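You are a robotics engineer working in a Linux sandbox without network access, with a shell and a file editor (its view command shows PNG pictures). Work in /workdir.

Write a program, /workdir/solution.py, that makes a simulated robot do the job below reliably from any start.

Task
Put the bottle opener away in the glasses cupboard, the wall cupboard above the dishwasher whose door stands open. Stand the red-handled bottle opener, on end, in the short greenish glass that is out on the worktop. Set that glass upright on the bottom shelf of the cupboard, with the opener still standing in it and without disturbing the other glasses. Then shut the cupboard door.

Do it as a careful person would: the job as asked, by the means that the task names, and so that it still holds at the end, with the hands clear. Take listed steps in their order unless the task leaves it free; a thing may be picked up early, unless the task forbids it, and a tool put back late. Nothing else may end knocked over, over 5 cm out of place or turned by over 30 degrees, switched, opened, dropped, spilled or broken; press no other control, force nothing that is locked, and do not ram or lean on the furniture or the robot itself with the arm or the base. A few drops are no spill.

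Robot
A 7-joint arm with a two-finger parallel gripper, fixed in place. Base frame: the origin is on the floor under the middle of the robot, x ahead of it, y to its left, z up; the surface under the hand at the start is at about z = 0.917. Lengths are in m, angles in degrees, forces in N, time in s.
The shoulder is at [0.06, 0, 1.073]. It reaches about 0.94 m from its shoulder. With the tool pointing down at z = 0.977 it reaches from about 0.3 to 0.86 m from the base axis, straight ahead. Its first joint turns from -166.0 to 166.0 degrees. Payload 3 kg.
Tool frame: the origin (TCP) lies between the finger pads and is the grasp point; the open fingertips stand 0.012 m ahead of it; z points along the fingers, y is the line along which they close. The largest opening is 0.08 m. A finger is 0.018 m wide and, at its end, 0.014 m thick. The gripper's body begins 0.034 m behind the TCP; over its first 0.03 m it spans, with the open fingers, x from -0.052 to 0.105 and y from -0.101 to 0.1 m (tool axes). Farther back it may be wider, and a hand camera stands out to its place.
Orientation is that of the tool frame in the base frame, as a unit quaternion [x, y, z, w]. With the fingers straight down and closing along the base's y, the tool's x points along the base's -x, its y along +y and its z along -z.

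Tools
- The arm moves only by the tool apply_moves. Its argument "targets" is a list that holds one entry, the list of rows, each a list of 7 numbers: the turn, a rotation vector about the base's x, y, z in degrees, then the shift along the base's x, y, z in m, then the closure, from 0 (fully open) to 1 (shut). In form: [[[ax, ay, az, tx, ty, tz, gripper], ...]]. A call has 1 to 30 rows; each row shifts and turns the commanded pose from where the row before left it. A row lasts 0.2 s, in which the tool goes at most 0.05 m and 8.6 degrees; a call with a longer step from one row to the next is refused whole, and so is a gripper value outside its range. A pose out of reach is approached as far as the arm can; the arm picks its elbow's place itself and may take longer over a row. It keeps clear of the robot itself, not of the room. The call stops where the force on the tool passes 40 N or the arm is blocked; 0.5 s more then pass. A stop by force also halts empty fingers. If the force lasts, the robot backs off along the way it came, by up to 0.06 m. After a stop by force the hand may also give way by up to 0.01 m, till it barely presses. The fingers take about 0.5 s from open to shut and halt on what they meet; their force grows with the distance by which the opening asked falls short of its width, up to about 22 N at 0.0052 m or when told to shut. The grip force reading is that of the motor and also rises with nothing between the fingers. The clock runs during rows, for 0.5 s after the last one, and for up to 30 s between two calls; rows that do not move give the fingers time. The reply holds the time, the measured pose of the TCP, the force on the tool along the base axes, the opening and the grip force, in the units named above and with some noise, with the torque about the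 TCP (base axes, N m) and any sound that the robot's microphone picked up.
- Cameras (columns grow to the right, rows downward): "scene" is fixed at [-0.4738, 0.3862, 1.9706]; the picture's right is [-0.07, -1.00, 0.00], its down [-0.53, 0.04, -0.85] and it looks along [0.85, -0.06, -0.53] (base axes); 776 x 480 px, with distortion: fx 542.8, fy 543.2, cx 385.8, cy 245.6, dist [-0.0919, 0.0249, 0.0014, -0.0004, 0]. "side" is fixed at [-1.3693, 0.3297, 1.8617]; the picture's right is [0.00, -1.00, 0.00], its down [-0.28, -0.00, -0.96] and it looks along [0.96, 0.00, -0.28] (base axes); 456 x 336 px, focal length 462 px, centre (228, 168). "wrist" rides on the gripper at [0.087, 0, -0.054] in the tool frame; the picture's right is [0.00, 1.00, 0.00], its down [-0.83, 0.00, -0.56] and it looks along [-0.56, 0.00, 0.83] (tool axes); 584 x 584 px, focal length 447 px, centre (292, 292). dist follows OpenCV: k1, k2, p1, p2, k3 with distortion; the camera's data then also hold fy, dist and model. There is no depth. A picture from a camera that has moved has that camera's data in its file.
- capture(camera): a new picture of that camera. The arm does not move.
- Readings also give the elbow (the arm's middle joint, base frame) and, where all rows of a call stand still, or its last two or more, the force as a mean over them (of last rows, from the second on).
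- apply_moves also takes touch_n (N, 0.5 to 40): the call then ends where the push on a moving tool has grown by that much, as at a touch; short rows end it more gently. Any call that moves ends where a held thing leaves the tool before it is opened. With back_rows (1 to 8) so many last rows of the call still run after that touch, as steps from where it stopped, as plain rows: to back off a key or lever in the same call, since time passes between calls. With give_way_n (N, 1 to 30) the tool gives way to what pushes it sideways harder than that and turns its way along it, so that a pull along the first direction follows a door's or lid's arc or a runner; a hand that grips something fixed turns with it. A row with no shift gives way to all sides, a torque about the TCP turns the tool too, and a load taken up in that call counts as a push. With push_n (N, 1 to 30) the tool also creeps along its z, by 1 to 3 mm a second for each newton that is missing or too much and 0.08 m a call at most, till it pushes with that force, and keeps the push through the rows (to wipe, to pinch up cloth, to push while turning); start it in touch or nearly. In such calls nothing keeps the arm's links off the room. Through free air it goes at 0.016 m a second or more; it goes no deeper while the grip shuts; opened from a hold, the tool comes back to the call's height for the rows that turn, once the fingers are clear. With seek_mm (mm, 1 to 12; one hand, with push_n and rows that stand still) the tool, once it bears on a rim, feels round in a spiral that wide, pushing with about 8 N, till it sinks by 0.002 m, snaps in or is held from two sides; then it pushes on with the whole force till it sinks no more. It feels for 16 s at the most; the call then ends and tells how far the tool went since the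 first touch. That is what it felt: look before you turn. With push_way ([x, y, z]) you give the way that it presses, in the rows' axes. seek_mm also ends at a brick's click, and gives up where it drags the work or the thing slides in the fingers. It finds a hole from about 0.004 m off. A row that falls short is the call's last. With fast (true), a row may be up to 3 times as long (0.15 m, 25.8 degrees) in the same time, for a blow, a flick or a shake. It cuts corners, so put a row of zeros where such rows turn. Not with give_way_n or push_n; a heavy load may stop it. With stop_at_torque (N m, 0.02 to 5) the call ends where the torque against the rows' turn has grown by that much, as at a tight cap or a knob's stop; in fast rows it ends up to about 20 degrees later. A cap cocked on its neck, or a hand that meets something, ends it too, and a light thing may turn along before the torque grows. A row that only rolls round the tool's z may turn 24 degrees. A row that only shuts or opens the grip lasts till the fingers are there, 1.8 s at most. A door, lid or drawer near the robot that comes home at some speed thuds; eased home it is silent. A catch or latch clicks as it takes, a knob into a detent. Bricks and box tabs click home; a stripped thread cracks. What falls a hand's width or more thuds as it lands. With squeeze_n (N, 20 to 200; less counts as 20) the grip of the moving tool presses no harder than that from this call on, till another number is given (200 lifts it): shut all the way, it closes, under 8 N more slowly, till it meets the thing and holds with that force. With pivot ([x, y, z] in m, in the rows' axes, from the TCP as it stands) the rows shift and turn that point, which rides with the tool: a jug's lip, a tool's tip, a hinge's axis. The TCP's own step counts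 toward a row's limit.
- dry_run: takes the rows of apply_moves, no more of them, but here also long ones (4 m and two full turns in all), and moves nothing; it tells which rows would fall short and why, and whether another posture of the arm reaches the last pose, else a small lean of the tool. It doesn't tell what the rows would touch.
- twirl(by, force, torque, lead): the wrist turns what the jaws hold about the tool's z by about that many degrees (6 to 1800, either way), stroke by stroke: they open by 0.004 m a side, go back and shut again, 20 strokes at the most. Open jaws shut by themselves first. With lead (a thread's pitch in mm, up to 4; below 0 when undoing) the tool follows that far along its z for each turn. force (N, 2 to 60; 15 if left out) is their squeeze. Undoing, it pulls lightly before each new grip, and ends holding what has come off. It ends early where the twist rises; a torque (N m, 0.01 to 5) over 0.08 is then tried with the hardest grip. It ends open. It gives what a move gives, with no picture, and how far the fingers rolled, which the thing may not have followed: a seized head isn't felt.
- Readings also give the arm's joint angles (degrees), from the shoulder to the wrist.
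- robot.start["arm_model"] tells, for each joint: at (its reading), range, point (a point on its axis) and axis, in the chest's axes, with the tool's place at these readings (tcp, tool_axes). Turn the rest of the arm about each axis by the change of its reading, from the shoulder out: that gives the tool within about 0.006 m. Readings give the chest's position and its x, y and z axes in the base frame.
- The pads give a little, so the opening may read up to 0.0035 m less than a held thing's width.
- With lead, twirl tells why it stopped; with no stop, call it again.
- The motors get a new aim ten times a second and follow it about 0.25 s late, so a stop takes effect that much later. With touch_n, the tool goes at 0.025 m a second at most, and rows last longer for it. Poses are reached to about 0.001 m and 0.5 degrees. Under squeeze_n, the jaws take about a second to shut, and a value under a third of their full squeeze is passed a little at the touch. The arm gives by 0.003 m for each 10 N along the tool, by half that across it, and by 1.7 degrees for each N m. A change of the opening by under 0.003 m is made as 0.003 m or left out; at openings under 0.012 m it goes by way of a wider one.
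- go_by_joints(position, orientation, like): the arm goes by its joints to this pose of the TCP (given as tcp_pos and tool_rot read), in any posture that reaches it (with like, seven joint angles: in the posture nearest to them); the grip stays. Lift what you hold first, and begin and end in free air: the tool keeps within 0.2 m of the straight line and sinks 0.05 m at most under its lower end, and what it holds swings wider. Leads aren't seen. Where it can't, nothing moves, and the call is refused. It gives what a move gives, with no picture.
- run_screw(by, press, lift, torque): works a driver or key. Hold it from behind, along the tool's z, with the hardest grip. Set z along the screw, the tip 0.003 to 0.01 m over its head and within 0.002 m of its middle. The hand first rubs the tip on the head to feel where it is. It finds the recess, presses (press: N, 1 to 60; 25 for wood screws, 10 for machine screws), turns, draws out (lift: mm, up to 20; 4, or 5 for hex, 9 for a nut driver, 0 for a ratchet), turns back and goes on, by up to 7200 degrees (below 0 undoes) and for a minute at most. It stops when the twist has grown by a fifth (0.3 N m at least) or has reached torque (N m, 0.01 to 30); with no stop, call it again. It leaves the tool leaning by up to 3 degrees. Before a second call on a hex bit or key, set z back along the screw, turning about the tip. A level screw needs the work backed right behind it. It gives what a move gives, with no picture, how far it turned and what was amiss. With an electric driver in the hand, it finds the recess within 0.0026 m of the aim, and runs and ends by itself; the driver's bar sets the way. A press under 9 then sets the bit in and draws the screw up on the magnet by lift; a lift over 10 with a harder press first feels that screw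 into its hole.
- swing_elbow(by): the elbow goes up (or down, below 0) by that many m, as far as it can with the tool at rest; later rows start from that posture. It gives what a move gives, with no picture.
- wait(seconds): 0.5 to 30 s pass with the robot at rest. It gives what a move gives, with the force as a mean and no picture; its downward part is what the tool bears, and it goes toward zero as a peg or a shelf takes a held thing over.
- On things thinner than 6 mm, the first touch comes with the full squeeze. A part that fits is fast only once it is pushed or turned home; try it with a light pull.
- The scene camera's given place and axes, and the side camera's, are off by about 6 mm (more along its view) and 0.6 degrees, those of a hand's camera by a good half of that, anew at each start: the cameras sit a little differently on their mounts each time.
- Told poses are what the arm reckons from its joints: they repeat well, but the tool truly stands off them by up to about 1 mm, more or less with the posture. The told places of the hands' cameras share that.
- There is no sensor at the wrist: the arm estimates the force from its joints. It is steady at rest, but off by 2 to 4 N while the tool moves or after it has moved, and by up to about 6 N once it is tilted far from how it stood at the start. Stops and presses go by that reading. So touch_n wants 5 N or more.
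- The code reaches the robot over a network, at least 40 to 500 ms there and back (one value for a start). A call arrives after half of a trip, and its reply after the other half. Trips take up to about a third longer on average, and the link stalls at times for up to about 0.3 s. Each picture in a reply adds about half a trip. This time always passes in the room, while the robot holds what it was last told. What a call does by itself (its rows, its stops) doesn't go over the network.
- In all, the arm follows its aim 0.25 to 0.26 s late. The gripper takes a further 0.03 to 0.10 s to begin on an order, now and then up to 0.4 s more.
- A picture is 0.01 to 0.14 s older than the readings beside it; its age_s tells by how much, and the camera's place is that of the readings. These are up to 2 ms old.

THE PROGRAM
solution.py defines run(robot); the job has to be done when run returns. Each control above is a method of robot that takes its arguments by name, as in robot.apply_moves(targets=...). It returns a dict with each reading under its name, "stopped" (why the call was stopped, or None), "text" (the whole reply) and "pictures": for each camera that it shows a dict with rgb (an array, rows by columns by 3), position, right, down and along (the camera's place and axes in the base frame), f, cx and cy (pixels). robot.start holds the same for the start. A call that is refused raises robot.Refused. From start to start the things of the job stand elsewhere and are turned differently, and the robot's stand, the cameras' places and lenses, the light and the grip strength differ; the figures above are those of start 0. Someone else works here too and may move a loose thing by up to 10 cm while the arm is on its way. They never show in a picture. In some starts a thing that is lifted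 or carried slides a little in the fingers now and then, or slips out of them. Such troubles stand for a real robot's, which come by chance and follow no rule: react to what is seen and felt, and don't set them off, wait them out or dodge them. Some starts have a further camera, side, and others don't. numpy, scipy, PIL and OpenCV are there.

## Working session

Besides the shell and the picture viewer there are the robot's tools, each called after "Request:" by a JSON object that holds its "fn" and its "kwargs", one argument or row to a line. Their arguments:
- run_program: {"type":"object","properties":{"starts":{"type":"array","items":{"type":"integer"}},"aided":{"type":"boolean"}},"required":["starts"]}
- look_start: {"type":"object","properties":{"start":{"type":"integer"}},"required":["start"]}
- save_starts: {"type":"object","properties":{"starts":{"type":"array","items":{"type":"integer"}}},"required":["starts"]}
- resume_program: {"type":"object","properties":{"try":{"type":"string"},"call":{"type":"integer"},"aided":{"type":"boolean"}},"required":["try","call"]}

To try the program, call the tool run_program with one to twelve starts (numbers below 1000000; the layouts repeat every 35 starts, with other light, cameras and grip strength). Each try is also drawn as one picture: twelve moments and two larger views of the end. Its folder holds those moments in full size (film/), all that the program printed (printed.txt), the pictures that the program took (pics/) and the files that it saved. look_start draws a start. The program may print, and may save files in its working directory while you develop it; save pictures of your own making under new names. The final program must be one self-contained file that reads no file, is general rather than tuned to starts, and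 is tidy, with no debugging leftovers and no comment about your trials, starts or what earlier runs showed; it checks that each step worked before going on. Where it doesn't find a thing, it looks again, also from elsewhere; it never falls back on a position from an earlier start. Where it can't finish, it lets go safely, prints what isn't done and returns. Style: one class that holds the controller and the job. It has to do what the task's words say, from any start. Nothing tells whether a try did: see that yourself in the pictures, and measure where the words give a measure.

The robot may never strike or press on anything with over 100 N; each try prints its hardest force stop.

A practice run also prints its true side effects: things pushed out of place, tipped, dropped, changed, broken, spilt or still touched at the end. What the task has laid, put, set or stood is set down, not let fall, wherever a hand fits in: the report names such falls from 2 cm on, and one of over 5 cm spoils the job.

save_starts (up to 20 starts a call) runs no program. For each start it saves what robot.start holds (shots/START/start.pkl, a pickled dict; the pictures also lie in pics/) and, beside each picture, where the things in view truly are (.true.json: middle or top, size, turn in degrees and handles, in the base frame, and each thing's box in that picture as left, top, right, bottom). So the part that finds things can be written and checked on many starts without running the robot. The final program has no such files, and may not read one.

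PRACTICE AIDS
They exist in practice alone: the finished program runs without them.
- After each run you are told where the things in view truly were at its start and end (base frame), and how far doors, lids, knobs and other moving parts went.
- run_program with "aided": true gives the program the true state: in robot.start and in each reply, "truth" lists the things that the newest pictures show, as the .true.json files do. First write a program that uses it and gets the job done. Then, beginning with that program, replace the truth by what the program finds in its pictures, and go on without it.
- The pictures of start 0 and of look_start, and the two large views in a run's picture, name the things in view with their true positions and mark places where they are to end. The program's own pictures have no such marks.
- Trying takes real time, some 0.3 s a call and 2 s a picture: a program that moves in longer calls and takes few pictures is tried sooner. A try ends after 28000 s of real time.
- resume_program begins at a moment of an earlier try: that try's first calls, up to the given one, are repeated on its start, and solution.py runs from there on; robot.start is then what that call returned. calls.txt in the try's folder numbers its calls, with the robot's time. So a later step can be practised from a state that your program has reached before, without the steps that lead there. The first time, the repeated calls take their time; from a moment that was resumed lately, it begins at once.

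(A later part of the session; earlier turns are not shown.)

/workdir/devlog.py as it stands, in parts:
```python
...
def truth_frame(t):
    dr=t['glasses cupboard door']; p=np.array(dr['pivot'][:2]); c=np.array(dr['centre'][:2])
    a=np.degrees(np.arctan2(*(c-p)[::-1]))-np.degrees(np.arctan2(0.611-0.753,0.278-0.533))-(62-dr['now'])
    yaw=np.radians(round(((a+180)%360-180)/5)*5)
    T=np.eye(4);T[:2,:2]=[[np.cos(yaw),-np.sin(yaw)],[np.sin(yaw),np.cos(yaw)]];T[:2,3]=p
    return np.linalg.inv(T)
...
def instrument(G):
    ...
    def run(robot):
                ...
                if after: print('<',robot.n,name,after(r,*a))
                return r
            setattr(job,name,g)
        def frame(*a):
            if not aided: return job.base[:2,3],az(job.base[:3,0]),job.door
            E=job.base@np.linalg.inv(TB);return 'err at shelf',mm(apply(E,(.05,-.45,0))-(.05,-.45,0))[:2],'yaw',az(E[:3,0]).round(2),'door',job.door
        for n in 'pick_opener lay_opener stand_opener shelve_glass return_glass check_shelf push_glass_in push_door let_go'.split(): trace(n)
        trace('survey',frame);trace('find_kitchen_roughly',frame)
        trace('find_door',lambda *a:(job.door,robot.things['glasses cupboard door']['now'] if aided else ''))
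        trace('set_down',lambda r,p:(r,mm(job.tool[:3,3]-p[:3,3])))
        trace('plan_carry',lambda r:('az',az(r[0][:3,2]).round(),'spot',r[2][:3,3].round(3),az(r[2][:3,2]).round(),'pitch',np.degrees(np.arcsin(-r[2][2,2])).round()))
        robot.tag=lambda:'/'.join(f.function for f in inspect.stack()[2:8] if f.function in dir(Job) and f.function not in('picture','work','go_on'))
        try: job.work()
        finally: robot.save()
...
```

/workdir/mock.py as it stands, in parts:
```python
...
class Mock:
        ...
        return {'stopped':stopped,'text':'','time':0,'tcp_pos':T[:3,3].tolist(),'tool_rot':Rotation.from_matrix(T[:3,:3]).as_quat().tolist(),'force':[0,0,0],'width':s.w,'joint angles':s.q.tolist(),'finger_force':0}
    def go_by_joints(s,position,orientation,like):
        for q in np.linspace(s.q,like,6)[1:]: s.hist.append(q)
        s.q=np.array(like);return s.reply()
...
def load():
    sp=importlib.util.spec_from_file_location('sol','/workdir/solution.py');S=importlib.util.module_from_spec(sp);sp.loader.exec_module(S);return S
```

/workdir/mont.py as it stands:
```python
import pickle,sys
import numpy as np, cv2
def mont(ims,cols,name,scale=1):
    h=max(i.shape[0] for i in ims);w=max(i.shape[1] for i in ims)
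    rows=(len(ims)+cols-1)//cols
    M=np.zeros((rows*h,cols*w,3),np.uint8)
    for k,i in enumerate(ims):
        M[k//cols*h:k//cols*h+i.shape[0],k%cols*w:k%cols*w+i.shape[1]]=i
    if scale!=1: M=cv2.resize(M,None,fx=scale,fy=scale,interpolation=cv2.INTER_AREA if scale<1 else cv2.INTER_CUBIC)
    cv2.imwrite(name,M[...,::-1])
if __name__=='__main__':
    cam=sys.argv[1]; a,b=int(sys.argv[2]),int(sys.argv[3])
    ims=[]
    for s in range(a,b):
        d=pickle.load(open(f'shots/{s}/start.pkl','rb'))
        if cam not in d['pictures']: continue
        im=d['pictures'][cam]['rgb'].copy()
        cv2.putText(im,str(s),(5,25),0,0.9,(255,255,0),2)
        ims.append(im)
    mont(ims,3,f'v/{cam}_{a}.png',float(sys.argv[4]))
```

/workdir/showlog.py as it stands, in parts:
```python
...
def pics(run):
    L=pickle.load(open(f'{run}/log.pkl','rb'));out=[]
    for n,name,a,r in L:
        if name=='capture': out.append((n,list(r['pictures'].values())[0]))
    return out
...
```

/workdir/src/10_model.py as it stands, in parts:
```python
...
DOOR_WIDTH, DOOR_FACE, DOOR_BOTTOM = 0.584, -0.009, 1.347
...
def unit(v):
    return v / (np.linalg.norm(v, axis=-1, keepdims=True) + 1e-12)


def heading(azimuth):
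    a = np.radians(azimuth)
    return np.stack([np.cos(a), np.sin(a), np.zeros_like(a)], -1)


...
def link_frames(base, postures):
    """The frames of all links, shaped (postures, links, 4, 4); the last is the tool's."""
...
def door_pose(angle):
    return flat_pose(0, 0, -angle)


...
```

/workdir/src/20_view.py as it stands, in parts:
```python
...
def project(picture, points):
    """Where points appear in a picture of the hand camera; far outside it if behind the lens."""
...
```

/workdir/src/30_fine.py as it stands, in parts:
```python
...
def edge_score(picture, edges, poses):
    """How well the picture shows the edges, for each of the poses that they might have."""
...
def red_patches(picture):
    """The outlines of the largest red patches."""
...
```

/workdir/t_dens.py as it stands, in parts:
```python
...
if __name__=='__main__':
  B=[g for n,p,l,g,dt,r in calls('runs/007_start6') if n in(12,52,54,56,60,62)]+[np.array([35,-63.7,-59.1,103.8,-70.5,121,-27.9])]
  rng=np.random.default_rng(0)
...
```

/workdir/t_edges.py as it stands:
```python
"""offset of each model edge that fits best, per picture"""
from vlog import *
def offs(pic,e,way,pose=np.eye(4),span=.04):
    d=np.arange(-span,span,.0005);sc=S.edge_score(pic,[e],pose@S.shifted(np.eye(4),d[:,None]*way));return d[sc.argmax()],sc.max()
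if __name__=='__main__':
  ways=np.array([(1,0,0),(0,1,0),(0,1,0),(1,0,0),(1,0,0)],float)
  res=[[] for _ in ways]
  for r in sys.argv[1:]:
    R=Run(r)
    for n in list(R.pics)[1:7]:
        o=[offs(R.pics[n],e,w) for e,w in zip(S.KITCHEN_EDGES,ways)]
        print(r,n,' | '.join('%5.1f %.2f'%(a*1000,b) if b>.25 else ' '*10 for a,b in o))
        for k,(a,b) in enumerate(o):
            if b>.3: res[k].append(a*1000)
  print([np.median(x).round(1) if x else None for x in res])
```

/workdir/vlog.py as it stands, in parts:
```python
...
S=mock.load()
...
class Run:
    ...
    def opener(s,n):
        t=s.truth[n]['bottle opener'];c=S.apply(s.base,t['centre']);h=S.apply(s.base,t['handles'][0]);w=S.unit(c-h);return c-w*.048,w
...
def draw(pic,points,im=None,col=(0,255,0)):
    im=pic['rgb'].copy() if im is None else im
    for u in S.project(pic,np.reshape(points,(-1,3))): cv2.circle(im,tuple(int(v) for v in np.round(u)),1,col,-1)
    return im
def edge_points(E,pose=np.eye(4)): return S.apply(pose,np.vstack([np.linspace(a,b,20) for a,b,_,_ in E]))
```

```bash
cd /workdir && export OMP_NUM_THREADS=1 OPENBLAS_NUM_THREADS=1 && cat t_dev.py t_fid.py && python3 - <<'E'
from t_dev import *
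import glob
np.set_printoptions(precision=0,suppress=True,linewidth=220)
R=[]
for run in sorted(glob.glob('runs/00[6-9]*')+glob.glob('runs/01*')):
    L=pickle.load(open(run+'/log.pkl','rb'));prev=None
    for n,name,a,r in L:
        if name=='go_by_joints' and 'like' in a:
            l=np.array(a['like']);F=S.link_frames(np.eye(4),l)[0];p=np.array(prev['joint angles'])
            if 'refused' in r: dev=np.inf;de=np.inf;g=l*0
            else:
                g=np.array(r['joint angles']);dev=np.abs(g-l).max();de=np.linalg.norm(S.link_frames(np.eye(4),g)[0,:,:3,3]-F[:,:3,3],axis=1).max()
            R.append((dev,de,abs(F[3,2,2]),F[6,2,2],F[6,2,3],l[5],F[3,2,3]-F[6,2,3]))
            if de>.02 or dev>25: print(run[5:],n,l,g,'de %.3f tilt %.2f toolz %.2f z %.2f  elb-tcp %.2f r %.2f'%(de,abs(F[3,2,2]),F[6,2,2],F[6,2,3],F[3,2,3]-F[6,2,3],np.hypot(F[6,0,3]-.06,F[6,1,3])))
        if 'joint angles' in r: prev=r
print(len(R))
E
```

```text
from vlog import *
np.set_printoptions(precision=2,suppress=True,linewidth=220)
def null(q):
    F=S.link_frames(np.eye(4),q)[0];ax=F[:,:3,2]*S.JOINT_SIGN[:,None]
    J=np.c_[np.cross(ax,F[-1,:3,3]-F[:,:3,3]),ax*.2].T
    U,s,Vt=np.linalg.svd(J);return Vt[-1],s[-1]
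def calls(run):
    L=pickle.load(open(run+'/log.pkl','rb'));prev=None
    for n,name,a,r in L:
        if name=='go_by_joints': yield n,np.array(prev['joint angles']),np.array(a['like']),np.array(r.get('joint angles',[np.nan]*7)),r.get('time',0)-prev['time'],r
        if 'joint angles' in r: prev=r
if __name__=='__main__':
  for run in sys.argv[1:]:
    for n,p,l,g,dt,r in calls(run):
        v,s=null(l);v*=np.sign(v[0]);F=S.link_frames(np.eye(4),l)[0]
        print(n,l.round(),'dev %6.1f'%((g-l)@v),'step %6.1f'%((l-p)@v),'null',v,'smin %.3f'%s,'elb',F[3,:3,3],'wr',F[4,:3,3],'dt %.1f'%dt)
from t_dev import *
np.set_printoptions(precision=0,linewidth=220)
m=mock.Mock(S,7);j=S.Job(m)
rows=[]
for run in sys.argv[1:]:
  for n,p,l,g,dt,r in calls(run):
    F=S.link_frames(np.eye(4),l)[0];tilt=abs(F[3,2,2]);over=F[3,2,3]-F[6,2,3]
    off=np.abs(g-l).max() if np.isfinite(g[0]) else np.nan
    de=np.linalg.norm(S.link_frames(np.eye(4),g)[0,3,:3,3]-F[3,:3,3]) if np.isfinite(g[0]) else np.nan
    line=np.linspace(p,l,12);gap=j.clearance(line,S.boxes(S.ROBOT_STAND),S.finger_balls(.08)).min();T=S.link_frames(np.eye(4),line)[:,-1,:3,3]
    sink=min(T[0,2],T[-1,2])-T[:,2].min()
    rows.append((tilt,over,de,off))
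    if not (de<.025 and off<30): print(n,'from',p,'like',l,'got',g,'tilt %.2f over %.2f de %.3f gap %.3f sink %.3f rise %.2f tz %.1f'%(tilt,over,de,gap,sink,T[-1,2]-T[0,2],F[6,2,2]))
R=np.array(rows);np.save('v/fid.npy',R)
007_start6 12 [ 15. -64. -35. 113.   5.  82. -44.] [  0. -54. -34. 112.  19.  85. -56.] de 0.087 tilt 0.52 toolz -0.56 z 1.46  elb-tcp -0.19 r 0.32
007_start6 48 [  72.  -61. -102.  116. -140.   96.  -66.] [  73.  -58. -104.  115. -137.   93.  -64.] de 0.021 tilt 0.86 toolz -0.24 z 1.01  elb-tcp 0.20 r 0.70
007_start6 49 [  64.  -60.  -94.  129. -137.  103.  -64.] [  65.  -55.  -96.  128. -133.  100.  -61.] de 0.029 tilt 0.86 toolz -0.24 z 1.03  elb-tcp 0.20 r 0.63
007_start6 53 [  50.  -63.  -59.  140. -121.  126.  -75.] [  46.  -57.  -58.  140. -115.  121.  -72.] de 0.039 tilt 0.77 toolz -0.24 z 1.21  elb-tcp 0.04 r 0.50
007_start6 54 [  49.  -65.  -51.  136. -122.  124.  -87.] [  34.  -49.  -47.  135. -107.  107.  -80.] de 0.112 tilt 0.71 toolz -0.24 z 1.29  elb-tcp -0.04 r 0.50
007_start6 55 [  50.  -64.  -45.  129. -122.  121.  -96.] [  26.  -45.  -40.  127. -103.  100.  -88.] de 0.146 tilt 0.64 toolz -0.24 z 1.36  elb-tcp -0.10 r 0.49
007_start6 56 [  53.  -62.  -41.  120. -123.  119. -106.] [  30.  -46.  -38.  118. -104.  100.  -98.] de 0.135 tilt 0.58 toolz -0.24 z 1.44  elb-tcp -0.17 r 0.49
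007_start6 58 [  54.  -64.  -45.  116. -128.  115. -108.] [  26.  -42.  -43.  114. -103.   91.  -98.] de 0.168 tilt 0.64 toolz -0.24 z 1.44  elb-tcp -0.18 r 0.53
007_start6 59 [  54.  -67.  -48.  112. -133.  109. -112.] [  24.  -38.  -49.  109. -103.   81. -100.] de 0.200 tilt 0.69 toolz -0.24 z 1.44  elb-tcp -0.19 r 0.58
007_start6 60 [  54.  -68.  -52.  106. -135.  102. -115.] [  19.  -28.  -57.  102.  -96.   66. -101.] de 0.249 tilt 0.73 toolz -0.24 z 1.44  elb-tcp -0.20 r 0.62
007_start6 61 [  37.  -48.  -56.  100. -117.   81. -109.] [  22.  -32.  -57.   99. -101.   66. -105.] de 0.102 tilt 0.62 toolz -0.18 z 1.48  elb-tcp -0.16 r 0.62
007_start6 62 [  56.  -68.  -55.   98. -137.   95. -118.] [  30.  -28.  -71.   95.  -98.   62. -104.] de 0.236 tilt 0.76 toolz -0.24 z 1.44  elb-tcp -0.21 r 0.67
008_start7 4 [  39.  -51.  -40.  119. -110.  106. -100.] [  30.  -46.  -38.  118. -104.   99.  -98.] de 0.046 tilt 0.50 toolz -0.25 z 1.44  elb-tcp -0.12 r 0.49
008_start7 5 [  47.  -57.  -41.  119. -116.  113. -103.] [  30.  -46.  -38.  118. -104.   99.  -98.] de 0.093 tilt 0.55 toolz -0.25 z 1.44  elb-tcp -0.14 r 0.49
008_start7 6 [  54.  -63.  -41.  120. -123.  120. -106.] [  30.  -46.  -38.  118. -104.   99.  -98.] de 0.139 tilt 0.58 toolz -0.25 z 1.44  elb-tcp -0.17 r 0.49
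008_start7 7 [  61.  -68.  -41.  121. -131.  126. -110.] [  30.  -46.  -38.  118. -104.   99.  -98.] de 0.183 tilt 0.61 toolz -0.25 z 1.44  elb-tcp -0.19 r 0.49
008_start7 8 [  67.  -74.  -40.  122. -140.  131. -115.] [  30.  -46.  -38.  118. -104.   99.  -98.] de 0.225 tilt 0.62 toolz -0.25 z 1.44  elb-tcp -0.22 r 0.49
008_start7 9 [  73.  -79.  -40.  123. -149.  135. -121.] [ 22. -42. -35. 118. -99.  93. -97.] de 0.297 tilt 0.63 toolz -0.25 z 1.44  elb-tcp -0.24 r 0.49
008_start7 10 [  78.  -83.  -39.  124. -159.  138. -128.] [ 16. -39. -32. 118. -96.  89. -97.] de 0.351 tilt 0.62 toolz -0.25 z 1.44  elb-tcp -0.27 r 0.49
008_start7 11 [  78.  -83.  -39.  124. -159.  138. -128.] [ 16. -39. -32. 118. -96.  89. -97.] de 0.351 tilt 0.62 toolz -0.25 z 1.44  elb-tcp -0.27 r 0.49
008_start7 12 [  78.  -83.  -39.  124. -159.  138. -128.] [ 16. -39. -32. 118. -96.  89. -97.] de 0.351 tilt 0.62 toolz -0.25 z 1.44  elb-tcp -0.27 r 0.49
008_start7 13 [  78.  -83.  -39.  124. -159.  138. -128.] [ 16. -39. -32. 118. -96.  89. -97.] de 0.351 tilt 0.62 toolz -0.25 z 1.44  elb-tcp -0.27 r 0.49
008_start7 14 [  78.  -83.  -39.  124. -159.  138. -128.] [ 16. -39. -32. 118. -96.  89. -97.] de 0.351 tilt 0.62 toolz -0.25 z 1.44  elb-tcp -0.27 r 0.49
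008_start7 15 [  78.  -83.  -39.  124. -159.  138. -128.] [ 16. -39. -32. 118. -96.  89. -97.] de 0.351 tilt 0.62 toolz -0.25 z 1.44  elb-tcp -0.27 r 0.49
008_start7 36 [  43.  -47.  -65.  143. -110.  112.  -60.] [  45.  -52.  -66.  144. -113.  116.  -62.] de 0.027 tilt 0.67 toolz -0.24 z 1.14  elb-tcp 0.18 r 0.50
008_start7 38 [  30.  -32.  -58.  142. -101.   97.  -57.] [ 26. -29. -55. 142. -99.  94. -56.] de 0.020 tilt 0.45 toolz -0.24 z 1.14  elb-tcp 0.23 r 0.50
008_start7 51 [  54.  -72.  -69.  146. -130.  132.  -72.] [  51.  -65.  -68.  145. -123.  127.  -68.] de 0.043 tilt 0.89 toolz -0.24 z 1.14  elb-tcp 0.06 r 0.50
008_start7 52 [  57.  -79.  -69.  147. -138.  138.  -77.] [  54.  -72.  -69.  146. -130.  133.  -72.] de 0.043 tilt 0.92 toolz -0.24 z 1.14  elb-tcp 0.02 r 0.50
008_start7 53 [  59.  -86.  -70.  148. -147.  142.  -84.] [  57.  -79.  -69.  147. -138.  138.  -78.] de 0.041 tilt 0.94 toolz -0.24 z 1.14  elb-tcp -0.01 r 0.50
008_start7 54 [  61.  -92.  -71.  149. -157.  145.  -91.] [  55.  -73.  -69.  146. -131.  133.  -73.] de 0.114 tilt 0.95 toolz -0.24 z 1.14  elb-tcp -0.05 r 0.50
008_start7 55 [  61.  -93.  -71.  149. -159.  145.  -92.] [  52.  -66.  -68.  145. -125.  128.  -68.] de 0.158 tilt 0.95 toolz -0.24 z 1.14  elb-tcp -0.06 r 0.50
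008_start7 56 [  61.  -93.  -71.  149. -159.  145.  -92.] [  51.  -64.  -68.  145. -122.  126.  -67.] de 0.172 tilt 0.95 toolz -0.24 z 1.14  elb-tcp -0.06 r 0.50
008_start7 57 [  61.  -93.  -71.  149. -159.  145.  -92.] [  51.  -64.  -68.  145. -122.  126.  -67.] de 0.172 tilt 0.95 toolz -0.24 z 1.14  elb-tcp -0.06 r 0.50
008_start7 58 [  61.  -93.  -71.  149. -159.  145.  -92.] [  51.  -64.  -68.  145. -122.  126.  -67.] de 0.172 tilt 0.95 toolz -0.24 z 1.14  elb-tcp -0.06 r 0.50
008_start7 59 [  61.  -93.  -71.  149. -159.  145.  -92.] [  51.  -64.  -68.  145. -122.  126.  -67.] de 0.172 tilt 0.95 toolz -0.24 z 1.14  elb-tcp -0.06 r 0.50
008_start7 60 [  61.  -93.  -71.  149. -159.  145.  -92.] [  51.  -64.  -68.  145. -122.  126.  -67.] de 0.172 tilt 0.95 toolz -0.24 z 1.14  elb-tcp -0.06 r 0.50
008_start7 61 [  61.  -93.  -71.  149. -159.  145.  -92.] [  51.  -64.  -68.  145. -122.  126.  -67.] de 0.172 tilt 0.95 toolz -0.24 z 1.14  elb-tcp -0.06 r 0.50
008_start7 62 [  61.  -93.  -71.  149. -159.  145.  -92.] [  51.  -64.  -68.  145. -122.  126.  -67.] de 0.172 tilt 0.95 toolz -0.24 z 1.14  elb-tcp -0.06 r 0.50
008_start7 63 [ 38. -61. -60. 137. -87. 116. -64.] [ 35. -57. -59. 137. -84. 111. -65.] de 0.029 tilt 0.76 toolz -0.69 z 1.12  elb-tcp 0.14 r 0.46
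008_start7 65 [ 13. -57. -42. 120. -16.  95. -59.] [  7. -53. -41. 121. -12.  94. -63.] de 0.035 tilt 0.57 toolz -0.93 z 1.28  elb-tcp 0.01 r 0.36
008_start7 67 [  9. -59. -35. 112.  11.  83. -50.] [  0. -55. -34. 112.  19.  85. -56.] de 0.047 tilt 0.50 toolz -0.56 z 1.46  elb-tcp -0.17 r 0.32
008_start7 68 [ 17. -65. -35. 112.   4.  82. -43.] [  0. -55. -34. 112.  19.  85. -56.] de 0.095 tilt 0.52 toolz -0.56 z 1.46  elb-tcp -0.19 r 0.32
008_start7 69 [ 25. -70. -35. 112.  -4.  82. -37.] [  0. -55. -34. 112.  19.  85. -56.] de 0.143 tilt 0.54 toolz -0.56 z 1.46  elb-tcp -0.21 r 0.32
008_start7 70 [ 33. -75. -34. 112. -12.  83. -30.] [  0. -55. -34. 112.  19.  85. -56.] de 0.191 tilt 0.54 toolz -0.56 z 1.46  elb-tcp -0.24 r 0.32
008_start7 71 [ 40. -80. -32. 112. -20.  85. -23.] [  0. -55. -34. 112.  19.  85. -56.] de 0.237 tilt 0.52 toolz -0.56 z 1.46  elb-tcp -0.26 r 0.32
008_start7 72 [ 48. -84. -29. 111. -27.  89. -17.] [  0. -55. -34. 112.  19.  85. -56.] de 0.282 tilt 0.49 toolz -0.56 z 1.46  elb-tcp -0.28 r 0.32
008_start7 73 [ 56. -88. -26. 110. -34.  93. -12.] [  0. -55. -34. 112.  19.  85. -56.] de 0.325 tilt 0.43 toolz -0.56 z 1.46  elb-tcp -0.30 r 0.32
008_start7 74 [ 65. -92. -21. 109. -41.  98.  -6.] [  0. -55. -34. 112.  19.  85. -56.] de 0.365 tilt 0.37 toolz -0.56 z 1.46  elb-tcp -0.32 r 0.32
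008_start7 90 [ 32. -60. -61. 104. -68. 117. -29.] [ 30. -56. -62. 104. -65. 114. -30.] de 0.022 tilt 0.75 toolz -0.95 z 1.21  elb-tcp 0.05 r 0.51
008_start7 91 [ 38. -68. -57. 104. -74. 125. -27.] [ 35. -64. -59. 104. -70. 121. -28.] de 0.026 tilt 0.78 toolz -0.95 z 1.21  elb-tcp 0.02 r 0.51
008_start7 92 [ 11. -48. -47. 104. -56. 109. -36.] [  0. -41. -46. 105. -48. 101. -41.] de 0.061 tilt 0.55 toolz -0.95 z 1.32  elb-tcp 0.00 r 0.46
008_start7 104 [-148.  -28.   63.  111.    8.   77.  -82.] [-143.  -24.   60.  111.    4.   77.  -78.] de 0.027 tilt 0.42 toolz -0.95 z 1.21  elb-tcp 0.15 r 0.51
008_start7 105 [-155.  -35.   65.  110.   16.   79.  -88.] [-150.  -31.   64.  110.   11.   78.  -84.] de 0.030 tilt 0.53 toolz -0.95 z 1.21  elb-tcp 0.14 r 0.51
009_start7 17 [  29.  -45.  -37.  118. -103.   99.  -98.] [  24.  -43.  -36.  118. -100.   95.  -98.] de 0.022 tilt 0.43 toolz -0.25 z 1.44  elb-tcp -0.10 r 0.49
009_start7 23 [  36.  -50.  -39.  119. -108.  105.  -99.] [  30.  -46.  -38.  118. -104.   99.  -98.] de 0.033 tilt 0.48 toolz -0.25 z 1.44  elb-tcp -0.11 r 0.49
009_start7 25 [  42.  -54.  -40.  119. -112.  110. -101.] [  30.  -46.  -38.  118. -104.   99.  -98.] de 0.066 tilt 0.52 toolz -0.25 z 1.44  elb-tcp -0.13 r 0.49
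009_start7 27 [  48.  -58.  -41.  119. -117.  114. -103.] [  30.  -46.  -38.  118. -104.   99.  -98.] de 0.099 tilt 0.55 toolz -0.25 z 1.44  elb-tcp -0.15 r 0.49
009_start7 29 [  53.  -62.  -41.  120. -123.  119. -105.] [  30.  -46.  -38.  118. -104.   99.  -98.] de 0.133 tilt 0.58 toolz -0.25 z 1.44  elb-tcp -0.16 r 0.49
009_start7 31 [  63.  -70.  -41.  121. -134.  127. -112.] [  30.  -46.  -38.  118. -104.   99.  -98.] de 0.196 tilt 0.61 toolz -0.25 z 1.44  elb-tcp -0.20 r 0.49
009_start7 37 [  58.  -67.  -41.  121. -129.  124. -109.] [  30.  -46.  -38.  118. -104.   99.  -98.] de 0.170 tilt 0.60 toolz -0.24 z 1.44  elb-tcp -0.18 r 0.49
009_start7 38 [  58.  -67.  -41.  121. -129.  124. -109.] [  30.  -46.  -38.  118. -104.   99.  -98.] de 0.170 tilt 0.60 toolz -0.24 z 1.44  elb-tcp -0.18 r 0.49
009_start7 39 [  63.  -71.  -41.  122. -135.  128. -112.] [  30.  -46.  -38.  118. -104.   99.  -98.] de 0.200 tilt 0.62 toolz -0.24 z 1.44  elb-tcp -0.20 r 0.49
009_start7 40 [  53.  -63.  -41.  120. -123.  119. -106.] [  30.  -46.  -38.  118. -104.   99.  -98.] de 0.137 tilt 0.58 toolz -0.24 z 1.44  elb-tcp -0.17 r 0.49
009_start7 51 [  65.  -65.  -41.  124. -126.  122. -107.] [  33.  -44.  -34.  121. -102.   95.  -97.] de 0.181 tilt 0.60 toolz -0.21 z 1.43  elb-tcp -0.17 r 0.49
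009_start7 57 [  47.  -52.  -40.  128. -110.  106. -100.] [  37.  -46.  -36.  128. -104.   98.  -98.] de 0.056 tilt 0.50 toolz -0.20 z 1.39  elb-tcp -0.07 r 0.48
009_start7 58 [  55.  -58.  -42.  129. -116.  113. -102.] [  37.  -46.  -36.  128. -104.   98.  -98.] de 0.103 tilt 0.56 toolz -0.20 z 1.39  elb-tcp -0.09 r 0.48
009_start7 59 [  62.  -64.  -43.  130. -123.  120. -106.] [  37.  -46.  -36.  128. -104.   98.  -98.] de 0.151 tilt 0.61 toolz -0.20 z 1.39  elb-tcp -0.12 r 0.48
009_start7 63 [  18.  -53.  -40.  128. -111.  107. -100.] [   7.  -46.  -37.  128. -104.   98.  -98.] de 0.059 tilt 0.51 toolz -0.20 z 1.39  elb-tcp -0.07 r 0.49
009_start7 64 [  26.  -58.  -42.  129. -117.  114. -103.] [   7.  -46.  -37.  128. -104.   98.  -98.] de 0.107 tilt 0.57 toolz -0.20 z 1.39  elb-tcp -0.10 r 0.49
009_start7 65 [  33.  -65.  -43.  130. -124.  121. -106.] [   7.  -46.  -37.  128. -104.   98.  -98.] de 0.154 tilt 0.62 toolz -0.20 z 1.39  elb-tcp -0.12 r 0.49
009_start7 68 [ -17.  -49.  -39.  128. -107.  102.  -99.] [ -22.  -46.  -37.  128. -104.   99.  -98.] de 0.022 tilt 0.47 toolz -0.20 z 1.39  elb-tcp -0.06 r 0.49
009_start7 69 [  -9.  -54.  -41.  128. -113.  109. -101.] [ -20.  -47.  -38.  128. -106.  100.  -98.] de 0.059 tilt 0.53 toolz -0.20 z 1.39  elb-tcp -0.08 r 0.49
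009_start7 70 [  -2.  -60.  -43.  129. -119.  116. -104.] [ -23.  -45.  -36.  128. -104.   97.  -98.] de 0.125 tilt 0.59 toolz -0.20 z 1.39  elb-tcp -0.10 r 0.49
009_start7 71 [   5.  -66.  -43.  130. -126.  123. -108.] [ -20.  -48.  -38.  128. -106.  100.  -98.] de 0.153 tilt 0.63 toolz -0.20 z 1.39  elb-tcp -0.13 r 0.49
009_start7 74 [ -28.  -52.  -40.  128. -110.  105. -100.] [ -37.  -46.  -37.  128. -105.   98.  -98.] de 0.046 tilt 0.50 toolz -0.20 z 1.39  elb-tcp -0.07 r 0.49
009_start7 75 [ -20.  -57.  -42.  129. -116.  113. -102.] [ -37.  -46.  -37.  128. -105.   98.  -98.] de 0.094 tilt 0.56 toolz -0.20 z 1.39  elb-tcp -0.09 r 0.49
009_start7 76 [ -13.  -63.  -43.  130. -123.  119. -106.] [ -37.  -46.  -37.  128. -105.   98.  -98.] de 0.142 tilt 0.61 toolz -0.20 z 1.39  elb-tcp -0.12 r 0.49
009_start7 77 [  -6.  -70.  -44.  130. -130.  126. -110.] [ -37.  -46.  -37.  128. -105.   98.  -98.] de 0.187 tilt 0.65 toolz -0.20 z 1.39  elb-tcp -0.15 r 0.49
010_start7 32 [-49.  44.  85. 100.  -1. 136.  80.] [-48.  40.  83. 100.   0. 136.  76.] de 0.021 tilt 0.69 toolz -0.36 z 1.15  elb-tcp 0.14 r 0.37
010_start7 34 [-68.  47.  94.  84.  34. 157. 114.] [-68.  38.  87.  82.  33. 161. 103.] de 0.050 tilt 0.73 toolz -0.17 z 1.35  elb-tcp -0.06 r 0.33
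010_start7 78 [-61. -19. -58.  92.  19.  22. -14.] [-0. -0. -0.  0.  0.  0. -0.] de inf tilt 0.28 toolz -0.17 z 1.55  elb-tcp -0.16 r 0.63
010_start7 98 [-125.   23.   72.  111.  -30.  129.   65.] [-121.   20.   66.  112.  -29.  127.   62.] de 0.023 tilt 0.38 toolz -0.41 z 1.08  elb-tcp 0.27 r 0.37
010_start7 120 [-83. -45.  39. 104.  41.  79.  -7.] [-79. -43.  38. 104.  37.  78.  -5.] de 0.021 tilt 0.44 toolz -0.82 z 1.43  elb-tcp -0.09 r 0.47
010_start7 134 [-32.  28. -35.  63. 136. 118.  11.] [-0.  0. -0.  0.  0.  0.  0.] de inf tilt 0.27 toolz 0.41 z 1.53  elb-tcp -0.21 r 0.63
010_start7 150 [-107.   49.   67.  105.  -63.  149.  -48.] [-105.   45.   63.  105.  -62.  145.  -50.] de 0.023 tilt 0.69 toolz -0.06 z 1.03  elb-tcp 0.23 r 0.44
010_start7 171 [-98. -54.  52. 115. -50.  55.  30.] [-0. -0.  0.  0. -0.  0.  0.] de inf tilt 0.64 toolz 0.13 z 1.48  elb-tcp -0.18 r 0.46
010_start7 179 [-95. -35.  28. 105.  64. 150. -75.] [-88. -33.  24. 106.  62. 147. -73.] de 0.025 tilt 0.27 toolz -0.55 z 1.40  elb-tcp -0.03 r 0.29
010_start7 183 [ -90.  -42.   42.  115.   81.  134. -122.] [ -84.  -38.   40.  115.   78.  129. -121.] de 0.031 tilt 0.44 toolz -0.51 z 1.34  elb-tcp 0.01 r 0.41
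010_start7 184 [ -69.  -44.    8.  124.   58.  102. -129.] [ -63.  -43.    5.  124.   56.  100. -128.] de 0.020 tilt 0.09 toolz -0.62 z 1.38  elb-tcp -0.02 r 0.34
010_start7 185 [ -95.  -50.    7.  141.   67.   73. -153.] [ -90.  -49.    4.  142.   65.   70. -152.] de 0.023 tilt 0.09 toolz -0.46 z 1.32  elb-tcp 0.02 r 0.39
010_start7 197 [ -80.  -13.  -79.   84.   72.   85. -120.] [-0. -0. -0.  0.  0.  0. -0.] de inf tilt 0.22 toolz -0.08 z 1.52  elb-tcp -0.13 r 0.56
010_start7 217 [-63.  23.  -9.  61. -92.  59. -61.] [-0.  0. -0.  0. -0.  0. -0.] de inf tilt 0.06 toolz 0.13 z 1.48  elb-tcp -0.15 r 0.76
010_start7 222 [-69.  70. -89. 143. -37. 111.  55.] [-76.  24. -81. 138. -46. 140.  86.] de 0.251 tilt 0.94 toolz 0.49 z 1.18  elb-tcp 0.00 r 0.26
010_start7 224 [-76.  65. -91. 116. -48. 113.  70.] [-80.  40. -78. 114. -60. 131.  82.] de 0.138 tilt 0.90 toolz 0.44 z 1.27  elb-tcp -0.06 r 0.39
010_start7 249 [-78. -64.  76. 167. -48.  60.  13.] [-0. -0.  0.  0. -0.  0.  0.] de inf tilt 0.87 toolz 0.18 z 1.10  elb-tcp 0.13 r 0.32
010_start7 262 [-107.   66.   55.  136.   22.   98.  -89.] [ -44.   37.    2.  130.   44.  126. -126.] de 0.292 tilt 0.74 toolz 0.45 z 0.94  elb-tcp 0.22 r 0.30
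010_start7 298 [ -41.    0.  -68.   79.   97.  101. -167.] [-0.  0. -0.  0.  0.  0. -0.] de inf tilt 0.00 toolz 0.08 z 1.58  elb-tcp -0.19 r 0.53
010_start7 299 [ -49.    3.  -64.   79.   97.   93. -173.] [-0.  0. -0.  0.  0.  0. -0.] de inf tilt 0.04 toolz 0.07 z 1.56  elb-tcp -0.17 r 0.57
010_start7 300 [ -53.    1.  -69.   79.   99.   98. -167.] [-0.  0. -0.  0.  0.  0. -0.] de inf tilt 0.02 toolz 0.10 z 1.57  elb-tcp -0.19 r 0.55
010_start7 301 [ -40.   -3.  -68.   79.  100.  101. -176.] [-0. -0. -0.  0.  0.  0. -0.] de inf tilt 0.05 toolz 0.17 z 1.61  elb-tcp -0.22 r 0.51
010_start7 302 [ -44.    6.  -70.   79.  109.  104. -174.] [-0.  0. -0.  0.  0.  0. -0.] de inf tilt 0.10 toolz 0.19 z 1.58  elb-tcp -0.19 r 0.55
010_start7 303 [ -37.    3.  -78.   79.  108.   97. -174.] [-0.  0. -0.  0.  0.  0. -0.] de inf tilt 0.06 toolz 0.22 z 1.60  elb-tcp -0.21 r 0.55
010_start7 336 [-113.  -63.  -16.  154.    5.    0. -130.] [-134.  -46.  -20.  130. -115.  -30.  -10.] de 0.153 tilt 0.24 toolz -0.04 z 1.43  elb-tcp -0.14 r 0.37
010_start7 337 [-124.  -40.  -37.  141.  -69.  -26.  -61.] [-0. -0. -0.  0. -0. -0. -0.] de inf tilt 0.39 toolz 0.06 z 1.40  elb-tcp -0.05 r 0.44
010_start7 338 [-112.  -42.  -32.  153.  -69.  -28.  -34.] [-0. -0. -0.  0. -0. -0. -0.] de inf tilt 0.35 toolz -0.06 z 1.32  elb-tcp 0.04 r 0.42
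010_start7 391 [ -93.   25.   70.  167. -112.  135.  -54.] [-0.  0.  0.  0. -0.  0. -0.] de inf tilt 0.40 toolz 0.40 z 1.00  elb-tcp 0.34 r 0.36
010_start7 393 [ -74.   27.   71.  169. -108.  127.  -43.] [-0.  0.  0.  0. -0.  0. -0.] de inf tilt 0.42 toolz 0.23 z 0.96  elb-tcp 0.38 r 0.34
010_start7 414 [-101.  -18.  -20.  117.   27.    5.  -99.] [  16.   20. -147.  111.   70.   18. -127.] de 0.108 tilt 0.11 toolz -0.23 z 1.44  elb-tcp -0.04 r 0.60
010_start7 429 [ -36.   43.   83.   62. -120.  142. -100.] [ -35.   39.   77.   61. -113.  139.  -98.] de 0.021 tilt 0.68 toolz -0.37 z 1.38  elb-tcp -0.08 r 0.60
010_start7 435 [-88. -27. -16.  93.  57. 116. -26.] [-0. -0. -0.  0.  0.  0. -0.] de inf tilt 0.12 toolz -0.52 z 1.53  elb-tcp -0.13 r 0.32
010_start7 471 [  -5.  -28. -109.   75.   42.   98. -135.] [   8.  -20. -130.   74.   53.  104. -140.] de 0.053 tilt 0.44 toolz -0.37 z 1.37  elb-tcp -0.03 r 0.58
010_start7 486 [-106.  -54.   16.  143.   82.   39.  -74.] [ -66.  -36.  -25.  122. -133.  -30.  116.] de 0.195 tilt 0.22 toolz -0.22 z 1.38  elb-tcp -0.06 r 0.42
010_start7 487 [ -47.  -15.  -31.  136. -159.  -28.  114.] [ -61.  -14.  -21.  137. -150.  -29.  104.] de 0.021 tilt 0.14 toolz -0.82 z 1.06  elb-tcp 0.34 r 0.41
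010_start7 498 [-83.  52. -82.  64. 111.  68. -86.] [-109.   30.  -20.   64.   68.   45.  -86.] de 0.151 tilt 0.78 toolz -0.41 z 1.31  elb-tcp -0.06 r 0.83
010_start7 505 [-54.  49.  44.  46.  77. 137.  75.] [-0.  0.  0.  0.  0.  0.  0.] de inf tilt 0.53 toolz 0.17 z 1.39  elb-tcp -0.16 r 0.55
010_start7 507 [-45.  16.  34.  69.  81. 116.   6.] [-0.  0.  0.  0.  0.  0.  0.] de inf tilt 0.15 toolz -0.05 z 1.49  elb-tcp -0.13 r 0.54
010_start7 510 [-102.  -70.   58.  134.    5.   30.   22.] [-77. -42.  45. 131. -49.  43.  59.] de 0.187 tilt 0.79 toolz -0.24 z 1.32  elb-tcp -0.10 r 0.50
010_start7 516 [ -54.   45.   26.   61.   99.  122. -104.] [-0.  0.  0.  0.  0.  0. -0.] de inf tilt 0.30 toolz 0.48 z 1.35  elb-tcp -0.10 r 0.65
010_start7 525 [-54. -47.  89. 143. -53. 101. -16.] [-56. -19.  94. 140. -64. 123.  -4.] de 0.155 tilt 0.74 toolz 0.42 z 1.17  elb-tcp 0.12 r 0.34
010_start7 572 [ -70.  -19.  -46.   98. -130.  116. -121.] [-0. -0. -0.  0. -0.  0. -0.] de inf tilt 0.24 toolz 0.35 z 1.61  elb-tcp -0.22 r 0.47
010_start7 576 [-122.   -1.   46.  139.   -3.   28. -111.] [ -95.   -0.   20.  139.   -3.   28. -111.] de 0.001 tilt 0.01 toolz -0.97 z 0.98  elb-tcp 0.41 r 0.53
1055
```

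```bash
cd /workdir && export OMP_NUM_THREADS=1 OPENBLAS_NUM_THREADS=1 && python3 t_edges.py runs/006_start9 runs/007_start26 runs/007_start6 runs/007_start7 && python3 - <<'E'
from vlog import *
ims=[]
for r in ['runs/006_start9','runs/007_start26','runs/007_start6','runs/007_start7']:
    R=Run(r)
    for n in R.pics:
        t=R.tags[n]
        if t and 'find_door' in t:
            true=R.truth[n]['glasses cupboard door']['now'];A=np.arange(-3,108,.25)
            out=[]
            for e in S.DOOR_EDGES:
                sc=S.edge_score(R.pics[n],[e],S.door_pose(A));out.append('%.2f (%.2f)'%(A[sc.argmax()],sc.max()))
            sc=S.edge_score(R.pics[n],S.DOOR_EDGES,S.door_pose(A))
            print(r,n,true,A[sc.argmax()],sc.max(),out,R.pics[n]['position'])
            ims.append(draw(R.pics[n],edge_points(S.DOOR_EDGES,S.door_pose(true))))
mont(ims,4,'v/a.png',0.8)
E
```

```text
runs/006_start9 2   2.5 0.76 |   1.5 0.29 |   0.0 0.50 |   1.0 0.99 |           
runs/006_start9 4   3.0 0.75 |   1.5 0.27 |   0.0 0.55 |   1.5 0.99 |           
runs/006_start9 6   2.5 0.76 |   1.5 0.29 |   0.0 0.63 |   1.0 0.99 |           
runs/006_start9 9   4.0 0.85 |            |            |   4.0 0.99 |           
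runs/006_start9 11            |            |            |   0.5 0.58 |  -2.0 0.46
runs/006_start9 13            |            |            |            |           
runs/007_start26 2   2.0 0.78 |   0.5 0.34 |  -1.0 0.50 |  -3.5 0.99 |           
runs/007_start26 5            |            |            |   0.5 0.52 |           
runs/007_start26 8            |            |            |            |           
runs/007_start26 11   5.0 0.61 |            |            |   3.0 0.77 |           
runs/007_start26 16            |            |            |            |           
runs/007_start26 17            |            |            |            |           
runs/007_start6 6   3.5 0.85 |  -1.5 0.54 |  -2.5 0.60 |   5.0 0.99 |           
runs/007_start6 10            |            |            |  -2.0 0.41 |           
runs/007_start6 13            |            |            |            |           
runs/007_start6 17   4.5 0.56 |            |            |            |           
runs/007_start6 19            |            |            |            |           
runs/007_start6 20            |            |            |            |           
runs/007_start7 3   1.5 0.71 |   2.0 0.41 |   1.0 0.54 |  -4.0 1.00 |           
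runs/007_start7 5            |            |            |  -2.0 0.39 |           
runs/007_start7 8            |            |            |            |           
runs/007_start7 12   4.5 0.53 |            |            | -14.5 0.59 |           
runs/007_start7 16            |            |            |            |           
runs/007_start7 18            |            |            |            |           
[np.float64(3.3), np.float64(0.5), np.float64(0.0), np.float64(0.5), np.float64(-2.0)]
runs/007_start26 8 62.0 60.75 1.177209 ['60.75 (0.47)', '60.75 (0.71)', '96.75 (0.05)', '89.50 (0.04)'] [-0.2856 -0.5013  1.4199]
runs/007_start6 13 62.0 60.5 1.2415227 ['61.75 (0.54)', '60.50 (0.80)', '31.25 (0.04)', '26.75 (0.05)'] [-0.261  -0.5444  1.4202]
runs/007_start6 128 -0.0 0.0 1.9963595 ['4.75 (0.16)', '0.25 (0.83)', '8.50 (0.76)', '-0.50 (0.72)'] [-0.3063 -0.3921  1.4202]
runs/007_start7 8 62.0 61.25 1.0839622 ['61.25 (0.55)', '61.00 (0.54)', '84.75 (0.03)', '103.25 (0.04)'] [-0.3641 -0.5365  1.4203]
runs/007_start7 113 -0.0 0.0 1.308661 ['2.75 (0.27)', '-1.50 (0.60)', '0.00 (0.74)', '0.00 (0.42)'] [-0.2529 -0.284   1.4197]
```

View /workdir/v/a.png

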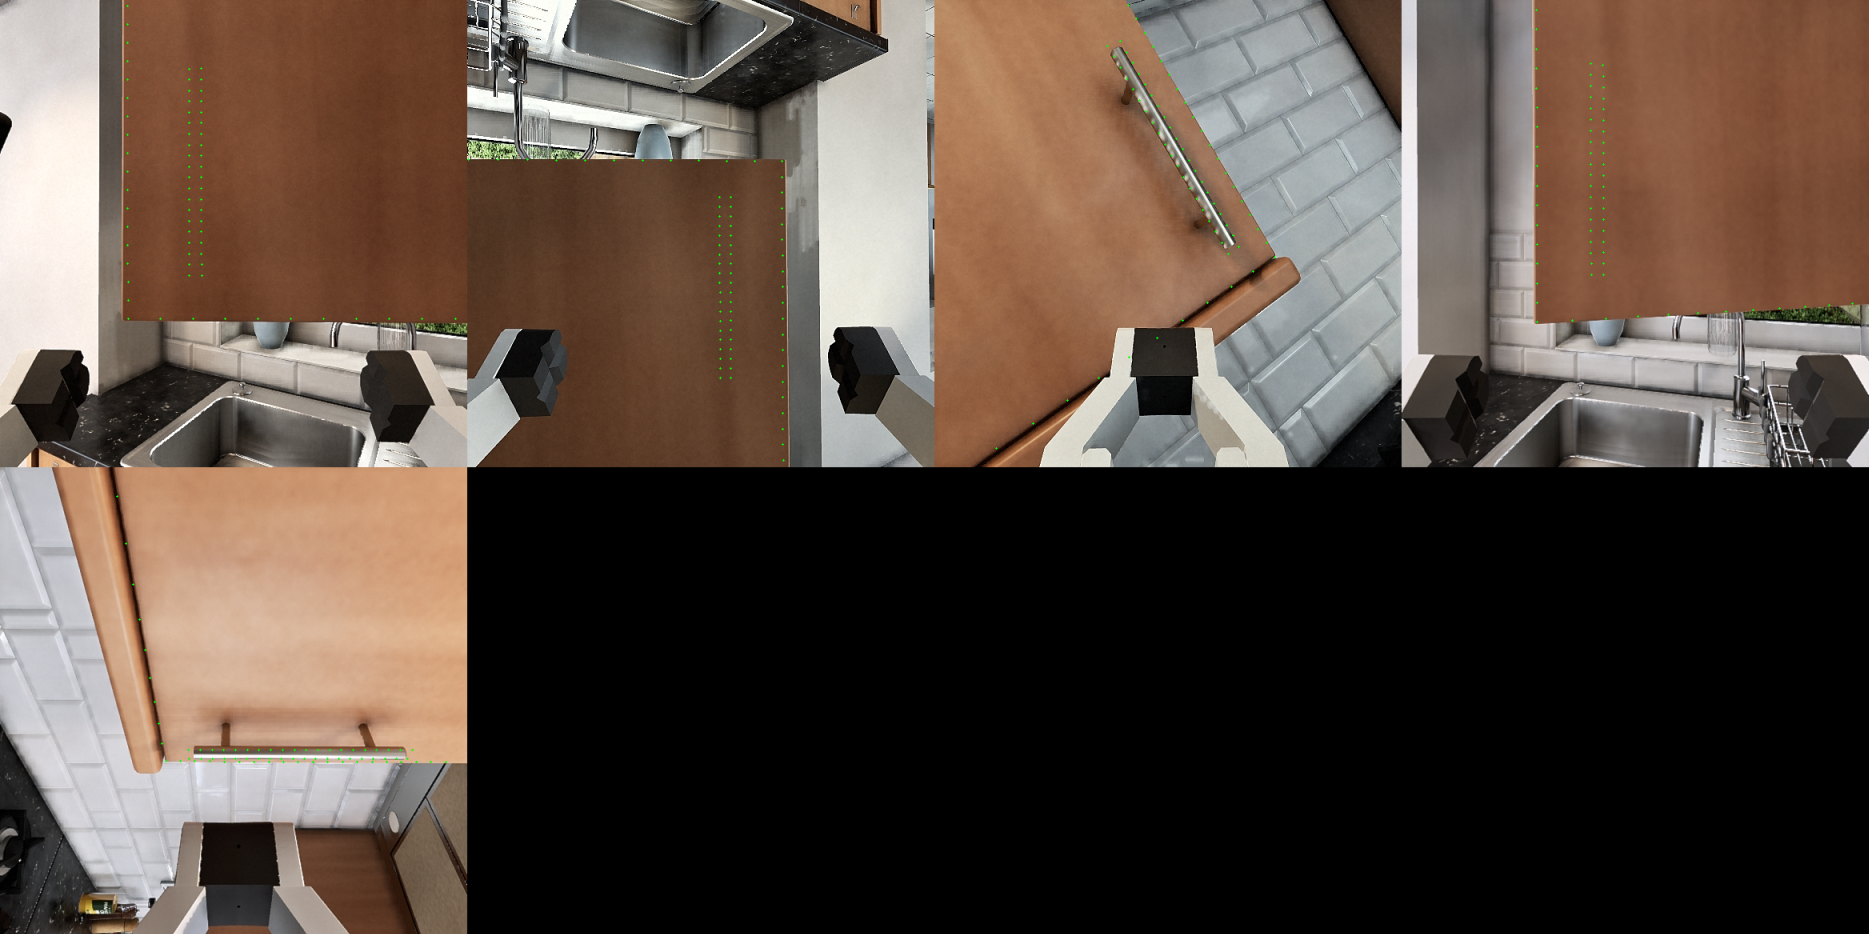

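```bash
cd /workdir && export OMP_NUM_THREADS=1 OPENBLAS_NUM_THREADS=1
python3 - <<'E'
from vlog import *
ims=[]
for r in ['runs/007_start26','runs/007_start6','runs/007_start7']:
    R=Run(r)
    for n in [n for n in R.pics if R.tags[n] and 'check_grip' in R.tags[n]][:4:1]:
        p=R.pics[n];m,w=R.opener(n);im=p['rgb'].copy()
        for o in S.red_patches(p): cv2.polylines(im,[o],True,(0,255,255),1)
        across=S.unit(np.cross(w,(.3,.5,.8)));circle=S.heading(np.arange(0,360,20.))[:,:2]@(across,np.cross(w,across))
        pts=np.vstack([m+a*w+rr*circle for a,rr in S.HANDLE]);h=cv2.convexHull(np.int32(S.project(p,pts)));cv2.polylines(im,[h],True,(0,255,0),1)
        draw(p,m+np.linspace(.065,.118,8)[:,None]*w,im,(255,255,0))
        ims.append(im[200:584,130:454])
mont(ims,3,'v/a.png',1.6)
E
```

```text
(no output)
```

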